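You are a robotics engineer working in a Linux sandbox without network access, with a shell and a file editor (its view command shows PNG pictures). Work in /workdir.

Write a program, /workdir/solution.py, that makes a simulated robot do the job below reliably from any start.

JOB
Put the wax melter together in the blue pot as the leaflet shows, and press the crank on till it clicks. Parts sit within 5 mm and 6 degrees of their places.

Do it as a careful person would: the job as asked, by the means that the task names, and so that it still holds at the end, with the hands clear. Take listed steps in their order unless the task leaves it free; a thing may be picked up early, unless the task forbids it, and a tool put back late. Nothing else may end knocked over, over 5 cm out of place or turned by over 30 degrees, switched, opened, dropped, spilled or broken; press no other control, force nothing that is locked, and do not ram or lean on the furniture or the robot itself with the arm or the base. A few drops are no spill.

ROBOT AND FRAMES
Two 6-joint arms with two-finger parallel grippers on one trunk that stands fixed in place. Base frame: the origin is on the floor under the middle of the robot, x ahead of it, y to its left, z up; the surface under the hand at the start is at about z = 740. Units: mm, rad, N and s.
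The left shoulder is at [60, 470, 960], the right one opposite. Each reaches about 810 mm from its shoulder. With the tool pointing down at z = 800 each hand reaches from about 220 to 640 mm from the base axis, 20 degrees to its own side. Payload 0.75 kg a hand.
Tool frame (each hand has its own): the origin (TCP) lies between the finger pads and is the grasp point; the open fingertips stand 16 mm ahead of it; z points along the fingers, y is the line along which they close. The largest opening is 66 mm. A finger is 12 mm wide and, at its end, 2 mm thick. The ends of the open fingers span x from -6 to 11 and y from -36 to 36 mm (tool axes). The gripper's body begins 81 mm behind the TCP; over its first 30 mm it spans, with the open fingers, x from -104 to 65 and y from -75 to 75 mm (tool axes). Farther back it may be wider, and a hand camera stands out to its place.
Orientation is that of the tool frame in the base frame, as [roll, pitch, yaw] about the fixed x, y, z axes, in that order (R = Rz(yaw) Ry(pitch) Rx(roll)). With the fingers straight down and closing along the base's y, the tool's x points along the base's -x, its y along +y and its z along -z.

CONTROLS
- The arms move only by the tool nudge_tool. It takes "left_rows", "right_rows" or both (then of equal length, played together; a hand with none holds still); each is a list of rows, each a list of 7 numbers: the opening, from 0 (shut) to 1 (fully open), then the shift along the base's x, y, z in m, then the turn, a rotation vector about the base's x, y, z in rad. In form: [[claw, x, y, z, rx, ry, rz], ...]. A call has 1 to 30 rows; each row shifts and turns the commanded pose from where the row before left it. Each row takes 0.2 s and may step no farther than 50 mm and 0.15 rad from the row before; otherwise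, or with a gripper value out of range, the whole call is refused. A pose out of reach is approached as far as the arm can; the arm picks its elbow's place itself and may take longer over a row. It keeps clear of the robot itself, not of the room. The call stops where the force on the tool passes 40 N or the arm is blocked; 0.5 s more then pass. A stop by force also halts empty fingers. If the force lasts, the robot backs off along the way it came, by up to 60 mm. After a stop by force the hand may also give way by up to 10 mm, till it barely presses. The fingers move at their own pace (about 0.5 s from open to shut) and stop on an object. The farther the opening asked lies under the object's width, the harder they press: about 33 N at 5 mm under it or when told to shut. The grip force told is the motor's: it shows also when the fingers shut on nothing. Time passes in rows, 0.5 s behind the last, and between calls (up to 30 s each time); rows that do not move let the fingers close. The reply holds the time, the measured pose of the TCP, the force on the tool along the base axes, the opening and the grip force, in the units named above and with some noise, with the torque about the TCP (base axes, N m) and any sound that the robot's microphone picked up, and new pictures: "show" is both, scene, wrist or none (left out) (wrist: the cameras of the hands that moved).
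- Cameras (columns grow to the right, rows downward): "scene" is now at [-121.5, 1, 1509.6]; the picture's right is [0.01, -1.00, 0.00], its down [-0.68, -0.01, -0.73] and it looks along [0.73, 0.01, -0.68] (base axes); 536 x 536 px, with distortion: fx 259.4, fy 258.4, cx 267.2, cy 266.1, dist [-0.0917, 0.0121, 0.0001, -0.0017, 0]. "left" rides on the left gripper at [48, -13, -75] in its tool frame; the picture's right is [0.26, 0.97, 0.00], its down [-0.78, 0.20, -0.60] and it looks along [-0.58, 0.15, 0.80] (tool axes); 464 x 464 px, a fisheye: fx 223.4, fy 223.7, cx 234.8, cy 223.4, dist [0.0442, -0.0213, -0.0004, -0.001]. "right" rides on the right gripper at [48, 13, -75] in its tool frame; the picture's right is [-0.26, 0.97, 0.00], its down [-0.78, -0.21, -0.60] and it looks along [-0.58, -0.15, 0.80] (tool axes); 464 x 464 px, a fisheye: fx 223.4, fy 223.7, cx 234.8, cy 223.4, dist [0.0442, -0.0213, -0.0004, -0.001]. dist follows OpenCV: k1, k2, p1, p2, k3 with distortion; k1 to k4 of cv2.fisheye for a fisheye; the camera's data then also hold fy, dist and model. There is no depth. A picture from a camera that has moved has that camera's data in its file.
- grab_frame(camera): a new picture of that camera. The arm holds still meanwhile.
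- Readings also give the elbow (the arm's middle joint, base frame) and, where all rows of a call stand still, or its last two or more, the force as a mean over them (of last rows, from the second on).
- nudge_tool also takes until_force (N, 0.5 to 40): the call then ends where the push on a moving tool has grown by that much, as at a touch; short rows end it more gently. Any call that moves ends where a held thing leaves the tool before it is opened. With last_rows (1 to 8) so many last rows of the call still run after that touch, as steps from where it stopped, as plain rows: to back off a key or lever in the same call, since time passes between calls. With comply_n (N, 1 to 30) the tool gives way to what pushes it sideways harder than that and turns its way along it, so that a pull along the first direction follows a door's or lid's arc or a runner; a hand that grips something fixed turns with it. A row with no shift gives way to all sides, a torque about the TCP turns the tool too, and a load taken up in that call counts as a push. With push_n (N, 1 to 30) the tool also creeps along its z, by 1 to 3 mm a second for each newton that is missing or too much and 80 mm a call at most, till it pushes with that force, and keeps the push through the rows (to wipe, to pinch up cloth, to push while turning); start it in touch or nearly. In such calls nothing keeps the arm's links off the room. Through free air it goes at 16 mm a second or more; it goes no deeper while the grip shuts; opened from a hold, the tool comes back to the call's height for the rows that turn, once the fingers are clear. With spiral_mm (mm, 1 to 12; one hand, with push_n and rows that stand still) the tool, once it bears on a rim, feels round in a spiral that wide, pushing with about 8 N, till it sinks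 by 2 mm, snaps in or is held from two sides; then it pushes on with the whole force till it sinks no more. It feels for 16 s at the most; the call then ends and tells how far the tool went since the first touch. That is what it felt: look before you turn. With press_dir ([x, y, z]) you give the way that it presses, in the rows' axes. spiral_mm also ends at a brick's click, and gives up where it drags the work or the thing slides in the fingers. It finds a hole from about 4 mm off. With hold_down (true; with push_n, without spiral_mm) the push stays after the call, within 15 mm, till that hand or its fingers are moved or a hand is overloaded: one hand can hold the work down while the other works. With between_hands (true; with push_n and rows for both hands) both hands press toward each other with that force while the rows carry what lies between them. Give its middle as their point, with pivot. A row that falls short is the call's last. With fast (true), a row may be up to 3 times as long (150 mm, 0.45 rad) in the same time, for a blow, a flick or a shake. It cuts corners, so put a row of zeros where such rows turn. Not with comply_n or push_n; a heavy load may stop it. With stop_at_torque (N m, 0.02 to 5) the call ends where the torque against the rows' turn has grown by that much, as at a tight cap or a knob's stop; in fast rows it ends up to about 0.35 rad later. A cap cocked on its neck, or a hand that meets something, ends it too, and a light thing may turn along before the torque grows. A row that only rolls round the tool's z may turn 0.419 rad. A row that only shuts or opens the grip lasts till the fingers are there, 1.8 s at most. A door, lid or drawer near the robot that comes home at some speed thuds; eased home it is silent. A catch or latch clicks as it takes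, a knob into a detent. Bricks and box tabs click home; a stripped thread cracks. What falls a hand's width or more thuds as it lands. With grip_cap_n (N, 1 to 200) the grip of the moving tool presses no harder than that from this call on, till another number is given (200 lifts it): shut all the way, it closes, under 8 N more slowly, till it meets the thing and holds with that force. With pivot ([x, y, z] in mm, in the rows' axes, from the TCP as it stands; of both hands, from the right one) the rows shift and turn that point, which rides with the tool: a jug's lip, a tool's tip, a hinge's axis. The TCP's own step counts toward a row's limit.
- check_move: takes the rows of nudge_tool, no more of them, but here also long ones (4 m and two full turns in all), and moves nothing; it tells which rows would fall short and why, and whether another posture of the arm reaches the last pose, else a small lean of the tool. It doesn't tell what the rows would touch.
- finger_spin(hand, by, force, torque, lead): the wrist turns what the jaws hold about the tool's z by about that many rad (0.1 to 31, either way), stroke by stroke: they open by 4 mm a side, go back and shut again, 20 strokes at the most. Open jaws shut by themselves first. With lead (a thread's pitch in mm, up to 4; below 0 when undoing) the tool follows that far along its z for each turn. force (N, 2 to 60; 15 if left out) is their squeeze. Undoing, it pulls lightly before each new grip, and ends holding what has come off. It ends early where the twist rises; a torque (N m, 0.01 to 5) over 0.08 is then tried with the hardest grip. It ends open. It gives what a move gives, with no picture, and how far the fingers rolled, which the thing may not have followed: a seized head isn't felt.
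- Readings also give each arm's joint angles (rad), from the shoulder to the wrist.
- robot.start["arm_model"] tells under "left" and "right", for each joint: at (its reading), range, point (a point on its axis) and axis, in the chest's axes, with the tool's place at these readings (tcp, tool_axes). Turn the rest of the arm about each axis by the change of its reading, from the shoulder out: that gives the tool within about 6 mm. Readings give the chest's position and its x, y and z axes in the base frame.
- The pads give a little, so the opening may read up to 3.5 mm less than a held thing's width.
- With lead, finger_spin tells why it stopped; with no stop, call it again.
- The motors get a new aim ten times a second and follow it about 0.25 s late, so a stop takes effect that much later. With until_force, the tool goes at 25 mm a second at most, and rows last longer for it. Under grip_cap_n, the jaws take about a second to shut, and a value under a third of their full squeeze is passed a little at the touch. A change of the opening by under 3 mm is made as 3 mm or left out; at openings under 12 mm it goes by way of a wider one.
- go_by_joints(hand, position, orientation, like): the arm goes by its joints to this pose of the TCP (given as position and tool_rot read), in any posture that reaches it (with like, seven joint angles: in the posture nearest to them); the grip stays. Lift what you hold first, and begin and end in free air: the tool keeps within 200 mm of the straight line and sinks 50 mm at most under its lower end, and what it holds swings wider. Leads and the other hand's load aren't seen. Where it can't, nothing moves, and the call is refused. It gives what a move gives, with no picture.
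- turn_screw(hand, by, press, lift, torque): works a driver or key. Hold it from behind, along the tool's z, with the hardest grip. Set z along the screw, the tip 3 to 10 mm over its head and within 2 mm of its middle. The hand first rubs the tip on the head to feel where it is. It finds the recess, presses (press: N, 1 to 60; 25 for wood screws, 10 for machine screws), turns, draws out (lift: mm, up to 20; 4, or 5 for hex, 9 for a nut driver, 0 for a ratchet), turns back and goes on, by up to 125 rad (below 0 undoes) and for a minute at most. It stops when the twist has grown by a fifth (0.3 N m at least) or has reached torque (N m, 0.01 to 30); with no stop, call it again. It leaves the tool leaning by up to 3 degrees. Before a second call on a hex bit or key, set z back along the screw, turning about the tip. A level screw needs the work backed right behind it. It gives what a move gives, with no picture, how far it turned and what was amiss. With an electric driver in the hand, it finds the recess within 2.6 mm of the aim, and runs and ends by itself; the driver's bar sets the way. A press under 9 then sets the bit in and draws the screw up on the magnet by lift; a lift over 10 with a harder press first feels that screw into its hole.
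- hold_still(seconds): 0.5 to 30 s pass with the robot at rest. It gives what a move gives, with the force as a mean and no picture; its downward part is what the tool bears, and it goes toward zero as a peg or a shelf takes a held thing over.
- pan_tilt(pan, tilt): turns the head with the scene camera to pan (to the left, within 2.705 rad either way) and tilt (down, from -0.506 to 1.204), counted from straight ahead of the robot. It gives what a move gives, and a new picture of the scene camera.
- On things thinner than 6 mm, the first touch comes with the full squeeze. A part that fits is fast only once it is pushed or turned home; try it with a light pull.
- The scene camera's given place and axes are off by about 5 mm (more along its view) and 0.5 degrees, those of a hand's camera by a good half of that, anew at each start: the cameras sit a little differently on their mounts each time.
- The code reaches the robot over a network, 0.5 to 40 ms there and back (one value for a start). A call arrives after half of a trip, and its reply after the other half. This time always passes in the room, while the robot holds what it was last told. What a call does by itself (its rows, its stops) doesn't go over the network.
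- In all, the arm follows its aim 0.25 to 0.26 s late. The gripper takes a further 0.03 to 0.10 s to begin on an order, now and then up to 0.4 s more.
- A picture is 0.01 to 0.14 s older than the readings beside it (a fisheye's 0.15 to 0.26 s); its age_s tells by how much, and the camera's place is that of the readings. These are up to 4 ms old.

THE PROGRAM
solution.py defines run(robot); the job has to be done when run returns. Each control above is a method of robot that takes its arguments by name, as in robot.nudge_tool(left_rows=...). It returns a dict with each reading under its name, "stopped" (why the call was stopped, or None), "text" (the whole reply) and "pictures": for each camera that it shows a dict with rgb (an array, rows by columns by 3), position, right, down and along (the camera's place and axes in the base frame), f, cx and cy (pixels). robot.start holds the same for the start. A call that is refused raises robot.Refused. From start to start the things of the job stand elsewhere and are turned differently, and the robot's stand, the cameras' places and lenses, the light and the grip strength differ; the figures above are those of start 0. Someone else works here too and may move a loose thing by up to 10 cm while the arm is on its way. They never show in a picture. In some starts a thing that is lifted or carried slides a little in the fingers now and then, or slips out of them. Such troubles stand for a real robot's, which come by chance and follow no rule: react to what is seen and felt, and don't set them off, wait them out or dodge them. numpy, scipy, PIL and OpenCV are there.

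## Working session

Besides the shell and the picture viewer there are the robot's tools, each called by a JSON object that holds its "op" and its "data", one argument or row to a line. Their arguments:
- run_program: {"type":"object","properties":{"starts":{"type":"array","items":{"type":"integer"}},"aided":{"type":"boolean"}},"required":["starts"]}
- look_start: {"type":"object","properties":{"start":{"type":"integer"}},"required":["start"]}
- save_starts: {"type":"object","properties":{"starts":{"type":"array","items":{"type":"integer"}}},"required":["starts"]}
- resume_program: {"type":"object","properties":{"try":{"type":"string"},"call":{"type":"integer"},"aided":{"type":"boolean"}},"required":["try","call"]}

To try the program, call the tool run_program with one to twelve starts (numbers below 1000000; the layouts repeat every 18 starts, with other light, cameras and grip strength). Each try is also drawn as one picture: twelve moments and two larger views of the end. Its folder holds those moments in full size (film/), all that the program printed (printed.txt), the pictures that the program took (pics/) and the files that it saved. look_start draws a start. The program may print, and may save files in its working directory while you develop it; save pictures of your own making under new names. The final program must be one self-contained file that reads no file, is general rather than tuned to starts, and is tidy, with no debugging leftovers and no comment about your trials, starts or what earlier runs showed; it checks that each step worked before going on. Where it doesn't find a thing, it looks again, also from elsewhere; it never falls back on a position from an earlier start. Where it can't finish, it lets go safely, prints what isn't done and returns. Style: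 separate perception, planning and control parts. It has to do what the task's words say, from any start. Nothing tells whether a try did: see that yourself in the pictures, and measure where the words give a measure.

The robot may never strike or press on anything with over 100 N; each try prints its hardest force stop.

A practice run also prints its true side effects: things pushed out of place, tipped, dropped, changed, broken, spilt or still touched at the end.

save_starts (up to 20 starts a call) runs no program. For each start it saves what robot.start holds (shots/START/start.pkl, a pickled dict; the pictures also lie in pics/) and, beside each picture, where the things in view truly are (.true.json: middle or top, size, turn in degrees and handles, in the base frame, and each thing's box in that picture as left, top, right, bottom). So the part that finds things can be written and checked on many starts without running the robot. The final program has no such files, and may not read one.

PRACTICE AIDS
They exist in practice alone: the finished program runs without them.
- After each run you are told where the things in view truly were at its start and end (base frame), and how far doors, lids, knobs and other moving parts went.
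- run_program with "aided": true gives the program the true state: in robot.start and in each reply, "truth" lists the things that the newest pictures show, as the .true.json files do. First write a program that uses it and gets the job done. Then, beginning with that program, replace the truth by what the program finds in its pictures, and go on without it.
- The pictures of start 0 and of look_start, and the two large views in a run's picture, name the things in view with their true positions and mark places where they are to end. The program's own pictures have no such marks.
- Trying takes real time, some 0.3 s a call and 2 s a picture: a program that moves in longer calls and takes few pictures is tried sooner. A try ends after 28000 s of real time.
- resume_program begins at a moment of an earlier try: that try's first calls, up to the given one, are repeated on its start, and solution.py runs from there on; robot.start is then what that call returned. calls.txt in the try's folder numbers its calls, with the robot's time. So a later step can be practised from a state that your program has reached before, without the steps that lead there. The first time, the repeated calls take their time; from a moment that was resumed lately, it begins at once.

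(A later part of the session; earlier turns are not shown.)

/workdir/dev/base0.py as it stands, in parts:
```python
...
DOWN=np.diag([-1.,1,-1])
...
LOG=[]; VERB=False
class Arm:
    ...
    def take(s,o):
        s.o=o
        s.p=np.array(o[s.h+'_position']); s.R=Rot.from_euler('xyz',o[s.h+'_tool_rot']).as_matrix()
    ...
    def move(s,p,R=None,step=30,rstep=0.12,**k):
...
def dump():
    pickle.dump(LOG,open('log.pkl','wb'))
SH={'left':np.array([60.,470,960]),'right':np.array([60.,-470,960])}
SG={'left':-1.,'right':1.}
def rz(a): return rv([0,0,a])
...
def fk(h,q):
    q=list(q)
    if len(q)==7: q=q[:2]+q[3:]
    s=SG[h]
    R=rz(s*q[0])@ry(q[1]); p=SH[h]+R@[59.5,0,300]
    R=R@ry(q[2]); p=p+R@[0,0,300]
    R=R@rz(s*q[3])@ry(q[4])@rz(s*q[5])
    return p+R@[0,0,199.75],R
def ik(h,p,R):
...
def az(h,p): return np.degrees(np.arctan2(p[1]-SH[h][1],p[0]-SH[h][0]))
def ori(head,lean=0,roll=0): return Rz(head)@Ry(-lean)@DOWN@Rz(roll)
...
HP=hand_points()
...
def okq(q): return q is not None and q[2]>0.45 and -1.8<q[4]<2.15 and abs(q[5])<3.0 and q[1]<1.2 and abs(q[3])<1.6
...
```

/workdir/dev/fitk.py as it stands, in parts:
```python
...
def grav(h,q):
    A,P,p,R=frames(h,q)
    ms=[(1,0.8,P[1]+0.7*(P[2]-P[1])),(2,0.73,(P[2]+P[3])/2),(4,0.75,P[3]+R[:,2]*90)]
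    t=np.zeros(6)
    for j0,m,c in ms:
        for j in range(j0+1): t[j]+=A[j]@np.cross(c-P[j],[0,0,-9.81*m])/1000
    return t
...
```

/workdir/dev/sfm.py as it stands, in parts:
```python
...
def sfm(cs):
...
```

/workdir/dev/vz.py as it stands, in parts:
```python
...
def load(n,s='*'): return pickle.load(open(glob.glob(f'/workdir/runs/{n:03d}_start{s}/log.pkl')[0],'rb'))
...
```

```bash
cd /workdir
cat > dev/e3.py <<'EOF'
def run(robot):
    L=Arm(robot,'left'); R=Arm(robot,'right')
    L.move([330,400,1080],DOWN)
    D=[]
    def go(q,n=1,still=0):
        p,Q=fk('right',q)
        rows=R.rows(p,Q)
        if len(rows)<n: rows=[[rows[0][0]]+[x*len(rows)/n for x in rows[0][1:]]]*n
        o=robot.nudge_tool(right_rows=[[float(x) for x in r] for r in rows]+[[1,0,0,0,0,0,0]]*still); R.take(o); R.cp,R.cR=p,Q
        D.append((q.copy(),ik('right',R.p,R.R),o['right_ft_force'],o['right_torque'],o['clock'],o['right_joint angles']))
    p=[380,-60,950]
    R.move(p,ori(az('right',p),0))
    q0=ik('right',R.cp,R.cR)
    go(q0)
    st=np.array([.002,.002,.003,.006,.006,.006])
    for k in list(range(1,11))+list(range(9,-11,-1))+list(range(-9,1)):
        go(q0-st*k)
        if abs(k)==10:
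            go(q0-st*k,still=10);go(q0-st*k,still=25)
    for k in (10,0,-10,0,10,0): go(q0-st*k)
    for k in (10,0,-10,0,10,0): go(q0-st*k,8)
    pickle.dump(D,open('log.pkl','wb'))
EOF
cat dev/base0.py dev/e3.py > solution.py; cd dev;  python3 -c "
from vz import *
from base0 import *
from fitk import grav
np.set_printoptions(precision=0)
L=load(4,3)
for l in L[1:22]:
    o=l['read']; h=l['cam']; R=Rot.from_euler('xyz',o[h+'_tool_rot']).as_matrix()
    q=ik(h,o[h+'_position'],R); qc=ik(h,*l['cmd']); qa=ik(h,l['cmd'][0]+[0,0,30],l['cmd'][1])
    print((qc-q)*1000,(qc-qa)*1000,grav(h,q)*10)
"
```

```text
[ 12.  20.  -7. -24. -12.  24.] [  0.  56.  26.   0. -83.  -0.] [ 0. 61. 26. -0.  0.  0.]
[ -1.  -5.  30. -12. -56.   6.] [  0.  53.  26.  -0. -80.  -0.] [ 0. 66. 27. -0. -0.  0.]
[  1.  -5.  29.  10. -58. -11.] [  0.  46.  28.   0. -74.   0.] [ 0. 74. 29.  0. -0.  0.]
[  4.  18. -17.   6.   9.  -2.] [  0.  50.  27.   0. -77.   0.] [ 0. 68. 28.  0.  0.  0.]
[-16.   4.  -0.  26. -10. -18.] [  0.  44.  29.   0. -73.   0.] [ 0. 76. 29.  0. -0.  0.]
[  6.   2.  14.  19. -38. -22.] [  0.  78.  15.  71. -65. -97.] [ 0. 53. 22. -2. -1.  0.]
[  5.   7.  20. -43. -53.  47.] [  0.  55.  42. -96. -75. 114.] [ 0. 51. 30.  2.  1.  0.]
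[  3.   1.  32. -49. -57.  52.] [  0.  55.  42. -96. -75. 114.] [ 0. 52. 30.  2.  1.  0.]
[  5.  15.   6. -19. -20.  21.] [  0.  54.  32.  -0. -86.   0.] [ 0. 59. 27. -0.  0.  0.]
[ 14.  20.   1. -21. -17.  18.] [  0.  65.  28.   0. -93.  -0.] [ 0. 52. 25. -0.  0.  0.]
[  2.  15. -10. -13.  -2.  -3.] [  0.  48.  18.  -0. -65.  -1.] [ 0. 77. 26. -0. -4.  0.]
[  6.   9.  16. -20. -44.  20.] [  0.  64.  21.   0. -85.  -0.] [ 0. 59. 25. -0. -0.  0.]
[  3.  -1.  16.   9. -46.  -7.] [  0.  56.  21.   0. -77.   0.] [ 0. 67. 26.  0. -0.  0.]
[  5.  23. -14.  10.   2.  -6.] [  0.  57.  26.   0. -83.   0.] [ 0. 60. 26.  0.  0.  0.]
[-11.   3.   1.  25. -15. -19.] [  0.  50.  27.   0. -76.   0.] [ 0. 70. 28.  0. -0.  0.]
[ 10.  13.  11.  45. -44. -38.] [   0.   91.    7.  100.  -61. -127.] [ 0. 50. 18. -2. -2.  0.]
[ -1.   8.  20. -58. -54.  55.] [   0.   65.   42. -127.  -77.  148.] [ 0. 43. 29.  2.  1.  0.]
[ -2.   7.  27. -64. -57.  63.] [   0.   65.   42. -127.  -77.  148.] [ 0. 43. 29.  2.  1.  0.]
[  9.  23.  -4. -21. -16.  22.] [  0.  65.  28.   0. -93.  -0.] [ 0. 51. 25. -0.  0.  0.]
[ 21.  33.   5. -20. -33.  29.] [   0.   77.   39.   -0. -116.    0.] [ 0. 35. 24. -0.  0.  0.]
[ 17.  23.  -2. -10. -12.   3.] [  0.  44.  43.  -0. -88.  -2.] [ 0. 55. 25. -0. -4.  0.]
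```

{"op": "run_program", "data": {
  "starts": [3,12],
  "aided": true
}}

```text
start 3: the program ran to its end; ended at 70 s after 59 calls; force stops 0; side effects: none; picture: runs/005_start3/film.png
truly, at the start (base frame, mm): water pot middle [478.0, -15.0, 807.0], turned 67.0 degrees; trivet middle [370.0, 259.0, 751.0], turned -96.0 degrees; wax pot middle [513.0, 309.0, 791.0], turned -96.0 degrees; stirrer middle [343.0, -265.0, 820.0], turned -93.0 degrees; melter lid middle [481.0, -282.0, 766.0], turned -93.0 degrees; wax strainer middle [488.0, 199.0, 760.0], turned 138.0 degrees; stopper middle [366.0, 370.0, 755.0], turned -96.0 degrees; dial thermometer middle [339.0, -356.0, 784.0], turned -93.0 degrees; crank middle [465.0, -377.0, 753.0], turned -130.0 degrees; pot tray middle [442.0, 280.0, 746.0], turned -96.0 degrees; stirrer block middle [342.0, -295.0, 760.0], turned -93.0 degrees; lid tray middle [436.0, -315.0, 746.0], turned -93.0 degrees
truly, at the end (base frame, mm): water pot middle [478.0, -15.0, 807.0], turned 67.0 degrees; trivet middle [370.0, 259.0, 751.0], turned -96.0 degrees; wax pot middle [513.0, 309.0, 791.0], turned -96.0 degrees; stirrer middle [343.0, -265.0, 820.0], turned -93.0 degrees; melter lid middle [481.0, -282.0, 766.0], turned -93.0 degrees; wax strainer middle [488.0, 199.0, 760.0], turned 138.0 degrees; stopper middle [366.0, 370.0, 755.0], turned -96.0 degrees; dial thermometer middle [339.0, -356.0, 784.0], turned -93.0 degrees; crank middle [465.0, -377.0, 753.0], turned -130.0 degrees; stirrer block middle [342.0, -295.0, 760.0], turned -93.0 degrees; lid tray middle [436.0, -315.0, 746.0], turned -93.0 degrees; pot tray middle [442.0, 280.0, 746.0], turned -96.0 degrees; melter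 leaflet middle [764.0, 20.0, 873.0], turned -87.0 degrees

start 12: the program ran to its end; ended at 71 s after 59 calls; force stops 0; side effects: none; picture: runs/005_start12/film.png
truly, at the start (base frame, mm): water pot middle [568.0, -17.0, 807.0], turned -61.0 degrees; trivet middle [428.0, 242.0, 751.0], turned -90.0 degrees; wax pot middle [566.0, 306.0, 791.0], turned -90.0 degrees; stirrer middle [401.0, -275.0, 820.0], turned -88.0 degrees; melter lid middle [540.0, -282.0, 766.0], turned -88.0 degrees; wax strainer middle [531.0, 178.0, 760.0], turned 87.0 degrees; stopper middle [413.0, 352.0, 755.0], turned -90.0 degrees; dial thermometer middle [404.0, -366.0, 784.0], turned -88.0 degrees; crank middle [558.0, -400.0, 753.0], turned -162.0 degrees; pot tray middle [498.0, 270.0, 746.0], turned -90.0 degrees; stirrer block middle [402.0, -305.0, 760.0], turned -88.0 degrees; lid tray middle [497.0, -318.0, 746.0], turned -88.0 degrees
truly, at the end (base frame, mm): water pot middle [568.0, -17.0, 807.0], turned -61.0 degrees; trivet middle [428.0, 242.0, 751.0], turned -90.0 degrees; wax pot middle [566.0, 306.0, 791.0], turned -90.0 degrees; stirrer middle [401.0, -275.0, 820.0], turned -88.0 degrees; melter lid middle [540.0, -282.0, 766.0], turned -88.0 degrees; wax strainer middle [531.0, 178.0, 760.0], turned 87.0 degrees; stopper middle [413.0, 352.0, 755.0], turned -90.0 degrees; dial thermometer middle [404.0, -366.0, 784.0], turned -88.0 degrees; crank middle [558.0, -400.0, 753.0], turned -162.0 degrees; stirrer block middle [402.0, -305.0, 760.0], turned -88.0 degrees; lid tray middle [497.0, -318.0, 746.0], turned -88.0 degrees; pot tray middle [498.0, 270.0, 746.0], turned -90.0 degrees; melter leaflet middle [815.0,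 -59.0, 873.0], turned -90.0 degrees
```

```bash
cd /workdir/dev; python3 -c "
from vz import *
f=lambda v:' '.join('%5.1f'%x for x in v)
D=load(5,3); q0=D[0][0]
for d in D: print('%3.0f'%((d[0]-q0)[0]*500),'|',f((d[1]-q0)*1000),'|',f((d[0]-d[1])*1000),'|',f(d[2]))
D=load(5,12); q0=D[0][0]
for d in D[8:14]+D[28:36]+D[-12:]: print('%3.0f'%((d[0]-q0)[0]*500),'|',f((d[0]-d[1])*1000),'|',f(d[2]))
"
```

```text
  0 |  -2.1   1.0   1.8  17.6  13.3  -4.6 |   2.1  -1.0  -1.8 -17.6 -13.3   4.6 |  -4.0  -4.7  -0.4
 -1 |  -4.1   1.8  -6.7  17.5  14.1  -9.6 |   2.1  -3.8   3.7 -23.5 -20.1   3.6 |  -5.9  -8.1  -1.9
 -2 |  -4.7   0.1  -7.8  10.7   4.8 -14.9 |   0.7  -4.1   1.8 -22.7 -16.8   2.9 |  -3.4  -4.5  -1.0
 -3 |  -6.4   0.8  -9.4   3.8  -2.3 -18.2 |   0.4  -6.8   0.4 -21.8 -15.7   0.2 |  -4.8  -5.2  -2.0
 -4 | -10.7  -0.3 -13.0  -0.9  -9.7 -29.1 |   2.7  -7.7   1.0 -23.1 -14.3   5.1 |   0.1   0.4  -0.9
 -5 | -13.3   1.0 -14.1  -7.7 -13.1 -33.2 |   3.3 -11.0  -0.9 -22.3 -16.9   3.2 |  -3.2  -2.2  -1.2
 -6 | -13.0  -0.1 -13.4 -16.2 -21.3 -42.0 |   1.0 -11.9  -4.6 -19.8 -14.7   6.0 |  -2.4  -1.1  -2.6
 -7 | -15.6   0.2 -23.7 -22.0 -28.7 -49.8 |   1.6 -14.2   2.7 -20.0 -13.3   7.8 |   2.7   4.5   0.7
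 -8 | -18.2  -1.5 -21.6 -21.4 -34.2 -55.4 |   2.2 -14.5  -2.4 -26.6 -13.8   7.4 |   0.0   0.4  -1.2
 -9 | -20.0   0.1 -25.6 -29.0 -37.3 -58.2 |   2.0 -18.1  -1.4 -25.0 -16.7   4.2 |  -1.9  -1.9  -2.9
-10 | -22.4   0.6 -36.7 -35.6 -35.7 -70.0 |   2.4 -20.6   6.7 -24.4 -24.3  10.0 |  -3.3  -2.0  -2.0
-10 | -22.4   0.6 -37.0 -35.6 -35.4 -70.0 |   2.4 -20.6   7.0 -24.4 -24.6  10.0 |  -3.4  -2.8  -3.5
-10 | -22.4   0.6 -37.0 -35.6 -35.4 -70.0 |   2.4 -20.6   7.0 -24.4 -24.6  10.0 |  -3.0  -3.2  -3.1
 -9 | -22.5  -0.7 -34.3 -33.2 -41.7 -70.1 |   4.5 -17.3   7.3 -20.8 -12.3  16.1 |   6.3   8.0   1.3
 -8 | -22.8   1.2 -30.3 -27.0 -38.9 -68.2 |   6.8 -17.2   6.3 -21.0  -9.1  20.2 |   7.0   7.9   1.4
 -7 | -22.4   0.1 -27.0 -25.6 -26.7 -57.3 |   8.4 -14.1   6.0 -16.4 -15.3  15.3 |   2.2   1.1  -0.6
 -6 | -23.3   0.3 -24.0 -16.1 -24.2 -53.2 |  11.3 -12.3   6.0 -19.9 -11.8  17.2 |   4.9   5.8   1.5
 -5 | -23.2   1.5 -23.5 -10.2 -11.4 -42.9 |  13.2 -11.5   8.5 -19.8 -18.6  12.9 |   2.2   2.3   1.2
 -4 | -21.4  -1.6  -9.1  -9.6 -14.8 -38.0 |  13.4  -6.4  -2.9 -14.4  -9.2  14.0 |   0.9  -0.8  -0.5
 -3 | -21.2   1.3 -13.2   1.0  -0.0 -34.8 |  15.2  -7.3   4.2 -19.0 -18.0  16.8 |  -2.7  -4.1  -1.2
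 -2 | -16.4   1.7  -9.3   1.9  -4.4 -28.1 |  12.4  -5.7   3.3 -13.9  -7.6  16.1 |   3.3   3.2   1.3
 -1 | -16.0   2.5  -8.9  14.7   3.7 -18.5 |  14.0  -4.5   5.9 -20.7  -9.7  12.5 |   1.4   1.5   0.8
  0 | -14.6   0.3  -2.1  15.6   5.0 -15.2 |  14.6  -0.3   2.1 -15.6  -5.0  15.2 |   2.3   1.4   1.1
  1 | -12.4   0.2   4.4  24.4  14.7 -11.3 |  14.4   1.8  -1.4 -18.4  -8.7  17.3 |   0.3  -1.2   0.7
  2 |  -9.1   0.8   7.2  25.7  20.0   2.1 |  13.1   3.2  -1.2 -13.7  -8.0   9.9 |  -0.8  -1.8   1.3
  3 |  -9.1   3.6   7.1  36.8  26.2   3.7 |  15.1   2.4   1.9 -18.8  -8.2  14.3 |   0.8   0.1   2.6
  4 |  -5.4   4.1  15.9  39.2  28.6   9.4 |  13.4   3.9  -3.9 -15.2  -4.6  14.6 |  -0.3  -1.8   1.8
  5 |  -3.1   4.2  20.5  42.4  31.8  12.7 |  13.1   5.8  -5.5 -12.4  -1.8  17.3 |   2.2   1.8   2.6
  6 |  -3.4   4.6  25.9  54.4  38.1  23.2 |  15.4   7.4  -7.9 -18.4  -2.1  12.8 |   0.9   1.0   3.4
  7 |   0.3   3.1  33.0  56.1  37.2  30.7 |  13.7  10.9 -12.0 -14.1   4.8  11.3 |  -1.7  -1.9   1.0
  8 |   0.0   8.3  30.6  67.6  50.0  31.9 |  16.0   7.7  -6.6 -19.6  -2.0  16.1 |  -1.0  -1.9   1.3
  9 |   5.5  12.9  32.7  69.0  59.7  40.0 |  12.5   5.1  -5.7 -15.0  -5.7  14.0 |  -3.3  -5.9   0.1
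 10 |   5.9  18.4  30.4  72.7  67.2  42.8 |  14.1   1.6  -0.4 -12.7  -7.2  17.2 |   0.3  -0.9   0.8
 10 |   7.0  18.1  31.0  72.8  66.9  43.8 |  13.0   1.9  -1.0 -12.8  -6.9  16.2 |  -1.7  -2.9   0.4
 10 |   7.0  18.1  31.0  72.8  66.9  43.8 |  13.0   1.9  -1.0 -12.8  -6.9  16.2 |  -1.8  -2.2   0.7
  9 |   6.9  16.7  33.0  72.5  57.2  44.1 |  11.1   1.3  -6.0 -18.5  -3.2   9.9 |   3.0   4.1   2.1
  8 |   7.4  17.7  25.2  67.2  62.3  42.0 |   8.6  -1.7  -1.2 -19.2 -14.3   6.0 |  -5.0  -5.4  -0.3
  7 |   7.1  17.4  26.0  60.4  51.3  38.2 |   6.9  -3.4  -5.0 -18.4  -9.3   3.8 |   0.4   0.1  -0.1
  6 |   7.2  18.2  24.7  55.3  39.4  30.7 |   4.8  -6.2  -6.7 -19.3  -3.4   5.3 |   4.9   4.8   1.5
  5 |   7.5  17.7  24.9  47.7  38.3  23.3 |   2.5  -7.7  -9.9 -17.7  -8.3   6.7 |   1.1   1.2   0.2
  4 |   7.4  16.7  21.1  43.4  36.2  22.3 |   0.6  -8.7  -9.1 -19.4 -12.2   1.7 |  -3.7  -3.5  -2.6
  3 |   3.7  17.5  20.4  39.6  20.6  14.1 |   2.3 -11.5 -11.4 -21.6  -2.6   3.9 |   1.8   2.7  -0.7
  2 |   1.1  17.1  11.4  36.2  25.2   8.9 |   2.9 -13.1  -5.4 -24.2 -13.2   3.1 |  -3.2  -2.9  -2.8
  1 |   0.9  18.2   6.3  25.0  22.3   6.1 |   1.1 -16.2  -3.3 -19.0 -16.3  -0.1 |  -3.1  -1.9  -2.5
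  0 |  -2.2  17.2   8.1  20.4   9.9  -8.0 |   2.2 -17.2  -8.1 -20.4  -9.9   8.0 |   3.0   3.5  -1.5
-10 | -25.0   4.3 -21.6 -32.6 -44.1 -65.6 |   5.0 -24.3  -8.4 -27.4 -15.9   5.6 |   0.3   2.1  -3.0
  0 | -13.0   5.8  -8.3  15.5   9.8 -15.5 |  13.0  -5.8   8.3 -15.5  -9.8  15.5 |   2.5   2.3   1.5
 10 |   7.0  13.8  31.9  76.5  64.1  43.6 |  13.0   6.2  -1.9 -16.5  -4.1  16.4 |   2.0   1.2   1.2
  0 |  -2.3  13.2  12.4  22.5  14.4  -4.2 |   2.3 -13.2 -12.4 -22.5 -14.4   4.2 |  -2.7  -1.4  -2.4
-10 | -22.2   9.7 -26.6 -35.6 -42.7 -68.5 |   2.2 -29.7  -3.4 -24.4 -17.3   8.5 |   1.8   2.7  -3.7
  0 | -13.6   5.6  -1.7  15.5   3.3 -14.2 |  13.6  -5.6   1.7 -15.5  -3.3  14.2 |   3.3   4.0   1.5
-10 | -22.1   3.6 -22.4 -39.6 -45.0 -63.9 |   2.1 -23.6  -7.6 -20.4 -15.0   3.9 |   0.5   2.4  -2.7
  0 | -15.0   4.2  -2.4  15.5   7.5 -13.6 |  15.0  -4.2   2.4 -15.5  -7.5  13.6 |   3.9   3.6   2.4
 10 |   7.4  13.9  27.4  74.6  65.5  45.2 |  12.6   6.1   2.6 -14.6  -5.5  14.8 |   0.1  -0.9   2.5
  0 |  -3.0  17.2   9.3  22.5   8.5  -4.0 |   3.0 -17.2  -9.3 -22.5  -8.5   4.0 |   2.0   4.4  -1.4
-10 | -21.0   4.2 -23.2 -39.5 -42.8 -66.9 |   1.0 -24.2  -6.8 -20.5 -17.2   6.9 |   1.2   2.1  -2.8
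  0 | -14.9   1.0 -10.0  19.6  11.2 -12.6 |  14.9  -1.0  10.0 -19.6 -11.2  12.6 |   1.2   1.7   2.1
 -8 |   5.4 -16.2  -8.2 -23.2  -8.2   3.0 |  -0.9  -0.6  -1.9
 -9 |   5.9 -18.7  -9.4 -23.4  -7.8   9.7 |  -1.1  -0.7  -2.3
-10 |   5.2 -20.0 -10.4 -22.8  -9.0   3.0 |  -1.9  -1.5  -4.0
-10 |   5.3 -20.3  -9.9 -22.8  -9.2   3.2 |  -1.9  -2.1  -2.9
-10 |   5.3 -20.3  -9.9 -22.8  -9.2   3.2 |  -1.8  -3.2  -4.0
 -9 |   6.8 -18.2  -7.0 -17.9  -3.2   9.8 |   4.0   4.1  -0.3
  6 |  12.2   3.4  -0.5 -14.2  -1.8  13.5 |  -0.5  -1.9   2.0
  7 |  13.0   5.3  -8.4 -15.3   2.0   9.5 |  -1.4  -3.5   0.4
  8 |  10.7   5.9  -9.2 -11.2   0.5  10.9 |  -0.2  -2.1   0.1
  9 |   8.9   8.3  -9.7 -10.6   5.5   4.2 |  -0.1  -1.1   2.1
 10 |   9.9   9.1  -7.4 -12.8   6.8  11.0 |   0.7   0.8   2.9
 10 |   9.8   8.8  -6.8 -12.8   6.6  10.9 |   0.8   1.1   2.2
 10 |   9.8   8.7  -7.1 -12.8   6.9  10.9 |   1.1   0.1   1.8
  9 |   8.5   4.1 -10.2 -19.0  -1.4   5.4 |  -3.6  -5.1  -0.2
-10 |   7.9 -25.8 -12.0 -22.4  -8.5   4.7 |  -0.2   0.5  -3.8
  0 |  10.4  -6.0  -2.3 -15.6   6.1  13.1 |   4.6   4.3   0.8
 10 |   7.9  -0.3   9.1  -8.1   1.7   6.6 |   1.6   0.9   1.8
  0 |   3.7 -19.9   5.8 -20.6 -17.0   2.3 |  -4.0  -4.8  -2.3
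-10 |   3.9 -30.8  -5.6 -20.2 -12.9   3.6 |  -0.4   0.8  -2.4
  0 |  11.1 -10.4  15.1 -10.6  -4.8  15.4 |   1.6   3.1   2.6
-10 |   2.8 -23.3 -12.8 -22.9  -3.4   4.5 |   3.7   5.8  -1.3
  0 |   8.7  -0.9  -3.5 -12.6   2.3   9.2 |   3.8   3.2   1.0
 10 |   9.7  12.1  -9.0 -10.3   6.7   5.8 |   1.9   1.7   2.5
  0 |   5.7 -13.2 -15.0 -20.5  -4.9   6.6 |  -2.7  -2.1  -2.6
-10 |   0.5 -19.9 -19.5 -21.0   2.1   3.6 |   4.3   5.2  -0.6
  0 |  13.1   3.0  -2.7 -15.7   4.5   9.8 |  -0.4   0.6   1.8
```

```bash
cd /workdir/dev; python3 -c "
from vz import *
from base0 import *
f=lambda v:' '.join('%5.1f'%x for x in v)
D=load(5,3); q0=D[0][0]; G=rz(q0[0]); t0=0
for d in D[:36]:
    p,R=fk('right',d[1]); pc,Rc=fk('right',d[0])
    print('%3.0f'%((d[0]-q0)[0]*500),'|',f((p-pc)@G),'|',f(Rot.from_matrix(R@Rc.T).as_rotvec()@G*1000),'|',f((np.array(d[5])[[0,1,3,4,5,6]]-d[1])*1000),'|',f(d[2]@G), round(d[4]-t0,1)); t0=d[4]
"
```

```text
  0 |  -3.0   2.4  -1.0 |  17.6  16.0   1.4 |  -0.0   0.8   1.0  -0.6  -0.4  -0.4 |  -6.2   0.3  -0.4 5.4
 -1 |  -3.2   3.6  -0.9 |  23.6  20.1   0.1 |   0.0  -0.1   2.5  -0.5  -1.2  -0.4 | -10.0  -0.3  -1.9 0.7
 -2 |  -3.0   4.2  -1.6 |  22.7  19.1   0.8 |   0.6   1.7  -1.5  -0.7   1.0  -1.1 |  -5.6  -0.1  -1.0 0.8
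 -3 |  -3.1   4.1  -3.6 |  21.9  21.9  -1.6 |   0.3   0.9   0.2  -0.8   0.2  -0.8 |  -7.1   0.6  -2.0 0.8
 -4 |  -2.6   3.2  -3.9 |  23.1  20.8   1.0 |  -0.4   2.1  -1.2  -1.1   2.6  -0.9 |   0.4   0.2  -0.9 0.7
 -5 |  -3.6   2.7  -6.3 |  22.4  28.5  -1.7 |   0.2   0.8  -0.1   0.7   0.0   0.2 |  -3.7   1.2  -1.2 0.7
 -6 |  -3.9   3.5  -8.0 |  19.9  31.2   3.6 |  -0.1   1.9  -0.9   0.2   1.1  -2.0 |  -2.3   1.2  -2.6 0.7
 -7 |  -2.0   3.1  -7.0 |  19.8  24.8   4.9 |  -0.5   1.6  -1.6  -1.0   1.6  -1.2 |   5.2   0.6   0.7 0.9
 -8 |  -3.2   4.1  -8.9 |  26.5  30.5   3.6 |   0.2   1.2  -3.7   0.4   2.1  -0.6 |   0.3   0.2  -1.2 0.7
 -9 |  -3.5   4.0 -10.6 |  25.3  35.8   0.6 |  -0.1  -0.3  -1.7   1.0   2.2  -0.8 |  -2.7   0.3  -2.9 0.7
-10 |  -3.3   3.6  -9.6 |  24.3  38.2   5.6 |  -0.7  -0.8   1.4   0.6   0.6  -2.0 |  -3.6   1.4  -2.0 0.7
-10 |  -3.3   3.6  -9.5 |  24.3  38.2   5.6 |  -0.7  -0.8   1.7   0.6   0.3  -2.0 |  -4.3   1.0  -3.5 2.8
-10 |  -3.3   3.6  -9.5 |  24.3  38.2   5.6 |  -0.7  -0.8   1.7   0.6   0.3  -2.0 |  -4.4   0.4  -3.1 5.7
 -9 |  -0.9   1.7  -7.4 |  19.8  22.7  10.3 |  -0.6   0.4  -1.0   0.2   2.6  -1.9 |  10.2  -0.0   1.3 0.7
 -8 |  -0.5   0.5  -7.5 |  19.8  20.3  12.2 |  -0.2  -1.4   0.1  -1.0  -0.2   0.2 |  10.5  -0.7   1.4 0.7
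 -7 |  -1.9  -1.2  -5.9 |  15.8  23.6   5.7 |  -0.7   1.7  -1.3   1.6   1.6  -1.7 |   2.2  -1.1  -0.6 0.7
 -6 |  -1.2  -2.0  -4.9 |  19.2  18.2   4.7 |   0.2   1.5  -1.3  -0.9   1.1   1.2 |   7.6  -0.3   1.5 0.8
 -5 |  -2.0  -3.0  -3.7 |  19.6  21.5  -1.7 |   0.2   0.3   2.3   0.2   0.3  -1.1 |   3.2  -0.3   1.2 0.7
 -4 |  -2.6  -4.1  -4.4 |  14.1  18.6  -0.3 |   0.3   3.3  -4.2  -0.4   3.7   0.0 |  -0.1  -1.2  -0.5 0.8
 -3 |  -2.8  -4.2  -2.7 |  18.9  20.9   0.3 |   0.1   0.5  -0.0  -1.0  -1.1  -0.2 |  -4.9  -0.4  -1.2 0.7
 -2 |  -0.9  -3.7  -2.0 |  13.7  10.0   2.7 |   0.3   0.1   2.0   0.1   0.3   0.1 |   4.6  -0.6   1.3 0.8
 -1 |  -0.7  -3.2  -0.6 |  20.6   8.0  -2.8 |  -0.1  -0.7   2.6  -0.7  -0.8  -0.5 |   2.0  -0.2   0.8 0.9
  0 |  -0.6  -4.5   0.5 |  15.6   3.0  -0.5 |   0.6   1.5  -0.2   0.4   0.9  -0.8 |   2.5  -1.0   1.1 0.7
  1 |  -2.0  -3.7   0.6 |  18.7   7.9   1.6 |  -0.7   1.6  -1.7  -0.4   2.2   1.3 |  -0.8  -1.0   0.7 0.7
  2 |  -1.8  -4.0   1.4 |  14.0   5.7  -4.1 |  -0.0   1.0  -1.5   0.3  -0.1  -0.1 |  -1.9  -0.5   1.3 0.7
  3 |  -1.1  -4.0   2.0 |  19.3   3.4  -2.2 |   0.0  -0.8  -1.3   0.2   0.7  -0.7 |   0.6  -0.6   2.6 0.8
  4 |  -1.6  -3.8   1.0 |  15.8   4.2  -0.0 |  -0.7  -1.4   0.9   0.8   0.3  -0.4 |  -1.6  -0.9   1.8 0.7
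  5 |  -1.4  -4.2   1.5 |  13.4   0.9   3.1 |  -1.0  -1.4   1.2   1.6   1.1  -0.7 |   2.8  -0.6   2.6 0.7
  6 |  -1.9  -4.1   1.7 |  19.1   2.2  -4.4 |  -0.7  -1.9   2.8  -0.4  -2.2  -0.2 |   1.3  -0.1   3.4 0.7
  7 |  -1.4  -4.2   2.2 |  14.8  -4.2  -4.2 |  -0.3  -0.3  -2.2   1.9   2.7  -0.7 |  -2.5   0.2   1.0 0.9
  8 |  -1.5  -4.2   2.3 |  20.9   0.1  -2.0 |  -0.1   0.5   0.2   0.4  -0.1  -0.9 |  -2.1  -0.4   1.3 0.7
  9 |  -2.1  -3.3   1.3 |  16.3   5.6   0.1 |  -0.6   0.9  -2.0   1.0   2.2   0.0 |  -6.7  -1.0   0.1 0.7
 10 |  -1.2  -4.5   1.0 |  14.5   5.0   1.9 |   1.0  -1.6   0.3   0.3   0.7  -0.8 |  -0.5  -0.8   0.8 0.7
 10 |  -1.3  -4.0   1.0 |  14.5   5.0   1.9 |  -0.1  -1.3  -0.2   0.2   1.0   0.2 |  -3.3  -0.4   0.4 2.8
 10 |  -1.3  -4.0   1.0 |  14.5   5.0   1.9 |  -0.1  -1.3  -0.2   0.2   1.0   0.2 |  -2.8   0.1   0.7 5.7
  9 |  -1.8  -1.9  -0.7 |  19.3   7.5  -3.3 |   0.1   0.1  -2.3   0.5   1.7  -0.1 |   5.1   0.2   2.1 0.7
```

```bash
cd /workdir
cat > dev/e4.py <<'EOF'
def both(robot,arms,goals,show='none',still=2):
    paths=[]
    for A,(p,R) in zip(arms,goals): paths.append((ik(A.h,A.cp,A.cR),ik(A.h,p,R)))
    n=1
    while True:
        rows={}; ok=True
        for A,(q0,q1) in zip(arms,paths):
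            P=[fk(A.h,q0+(q1-q0)*i/n) for i in range(n+1)]
            r=np.array([[A.claw,*((b[0]-a[0])/1000),*Rot.from_matrix(b[1]@a[1].T).as_rotvec()] for a,b in zip(P,P[1:])]+[[A.claw,0,0,0,0,0,0]]*still)
            ok&=np.linalg.norm(r[:,1:4],axis=1).max()<0.045 and np.linalg.norm(r[:,4:],axis=1).max()<0.145
            rows[A.h+'_rows']=r.tolist()
        if ok: break
        n+=1
    for i in range(0,n+still,30):
        o=robot.nudge_tool(**{k:v[i:i+30] for k,v in rows.items()},show=show if i+30>=n+still else 'none')
        if o['stopped']: print('STOP',o['stopped'])
    for A,(p,R) in zip(arms,goals):
        A.take(o); A.cp=np.array(p,float); A.cR=R
        if np.linalg.norm(A.p-A.cp)>30: print('off',A.h,A.p-A.cp,o['text'][:300])
    return o
def aim(h,T,hd,lean,z):
    T=np.array(T,float)
    for k in range(30):
        R=ori(az(h,T)+hd*SG[h],lean); v=R@np.array([-0.55,0.15*-SG[h],0.82])
        p=T+v*(z-T[2])/v[2]
        if okq(ik(h,p,R)): return p,R
        T[:2]+=(SH[h][:2]-T[:2])*0.03
def run(robot):
    L=Arm(robot,'left'); R=Arm(robot,'right'); AA=[L,R]
    truth=robot.start['truth']; T={t['name']:np.array(t['centre']) for t in truth}
    both(robot,AA,[([330,470,1080],DOWN),([330,-470,1080],DOWN)])
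    o=robot.pan_tilt(pan=0,tilt=0.92); LOG.append(dict(o,tag='scene'))
    for hd,lean,z,dx in ((0,-15,1020,0),(0,-30,950,-40),(70,-25,960,0),(140,-30,970,40),(80,0,940,0),(0,15,940,90),(-80,0,940,0),(-140,-30,970,-40),(-70,-25,960,40)):
        o=both(robot,AA,[aim(A.h,T[n]+[dx,0,0],hd,lean,z) for A,n in zip(AA,('pot tray','lid tray'))],'wrist')
        LOG.append(dict(o,tag='cal'))
    for A in AA:
        home=(A.cp,A.cR)
        for hd,lean,z in ((-60,-10,950),(0,0,940),(60,-10,950)):
            o=both(robot,[A],[aim(A.h,T['water pot'],hd,lean,z)],'wrist'); LOG.append(dict(o,tag='pot'))
        both(robot,[A],[([400,-SG[A.h]*470,1000],ori(0,25))])
    if T['water pot'][0] in (478,495,554,435):
      for c in (1,0.75,0.5,0.25,0):
        o=robot.nudge_tool(left_rows=[[c,0,0,0,0,0,0]]*4,right_rows=[[c,0,0,0,0,0,0]]*4,show='wrist'); LOG.append(dict(o,tag='finger'))
    dump()
EOF
cat dev/base0.py dev/e4.py > solution.py; python3 -c "
from solution import *
for T in ([382,-313,746],[498,-310,746],[391,-415,746]):
  for hd,lean,z,dx in ((0,-15,1020,0),(0,-30,950,-40),(70,-25,960,0),(140,-30,970,40),(80,0,940,0),(0,15,940,90),(-80,0,940,0),(-140,-30,970,-40),(-70,-25,960,40)):
    p,R=aim('right',np.array(T)+[dx,0,0],hd,lean,z); print(p,ik('right',p,R),(p+HP@R.T)[:,2].min().round())
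"
```

```text
[ 278.6 -314.5 1020. ] [ 0.6 -0.1  1.9  0.   1.7  0.1] 1003.0
[ 314.9 -292.5  950. ] [0.6 0.3 1.7 0.  1.7 0.1] 933.0
[ 352.8 -349.6  960. ] [ 0.6  0.   1.9 -0.4  1.4 -0.9] 943.0
[ 426.7 -350.   970. ] [ 0.5 -0.1  2.1 -0.5  0.8 -2.1] 953.0
[ 383.7 -447.9  940. ] [ 0.1 -0.   2.  -0.   1.2 -1.8] 924.0
[ 248.6 -350.2  940. ] [ 0.6 -0.5  2.5 -0.1  0.9  0.3] 922.0
[ 334.2 -186.9  940. ] [0.8 0.2 1.7 0.  1.2 1.7] 924.0
[ 379.2 -311.1  970. ] [ 0.2 -0.1  2.1  0.5  0.9  1.9] 953.0
[ 423.  -266.2  960. ] [0.3 0.3 1.5 0.4 1.5 1.1] 943.0
[ 395.  -300.8 1020. ] [0.5 0.2 1.4 0.  1.7 0.1] 1003.0
[ 433.7 -286.3  950. ] [0.4 0.6 1.1 0.  1.9 0.1] 933.0
[ 465.1 -343.4  960. ] [ 0.5  0.4  1.4 -0.4  1.5 -1. ] 943.0
[ 539.5 -347.3  970. ] [ 0.4  0.3  1.6 -0.5  0.9 -2.2] 953.0
[ 485.8 -444.3  940. ] [ 0.1  0.3  1.6 -0.   1.3 -1.7] 924.0
[ 362.5 -331.5  940. ] [ 0.5 -0.2  2.2 -0.1  0.9  0.2] 922.0
[ 463.5 -179.6  940. ] [ 0.6  0.5  1.2 -0.   1.4  1.7] 924.0
[ 495.2 -312.8  970. ] [0.2 0.2 1.7 0.5 0.9 2. ] 953.0
[ 543.  -263.4  960. ] [0.3 0.8 0.8 0.4 1.8 1.2] 943.0
[ 291.5 -386.9 1020. ] [ 0.3 -0.2  1.9  0.   1.7  0.1] 1003.0
[ 331.7 -387.   950. ] [0.3 0.2 1.8 0.  1.7 0.1] 933.0
[ 352.5 -441.7  960. ] [ 0.3 -0.   2.  -0.4  1.4 -0.9] 943.0
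[ 426. -452.  970.] [ 0.2 -0.1  2.1 -0.5  0.8 -2.1] 953.0
[ 354.2 -544.8  940. ] [-0.2 -0.1  2.1  0.   1.1 -1.8] 924.0
[ 255.1 -399.3  940. ] [ 0.4 -0.6  2.5 -0.1  1.   0.3] 922.0
[ 381.2 -280.5  940. ] [0.5 0.1 1.8 0.  1.2 1.8] 924.0
[ 386.9 -424.9  970. ] [-0.1 -0.2  2.2  0.6  0.9  1.8] 953.0
[ 444.1 -370.   960. ] [0.1 0.3 1.6 0.4 1.5 1.1] 943.0
```

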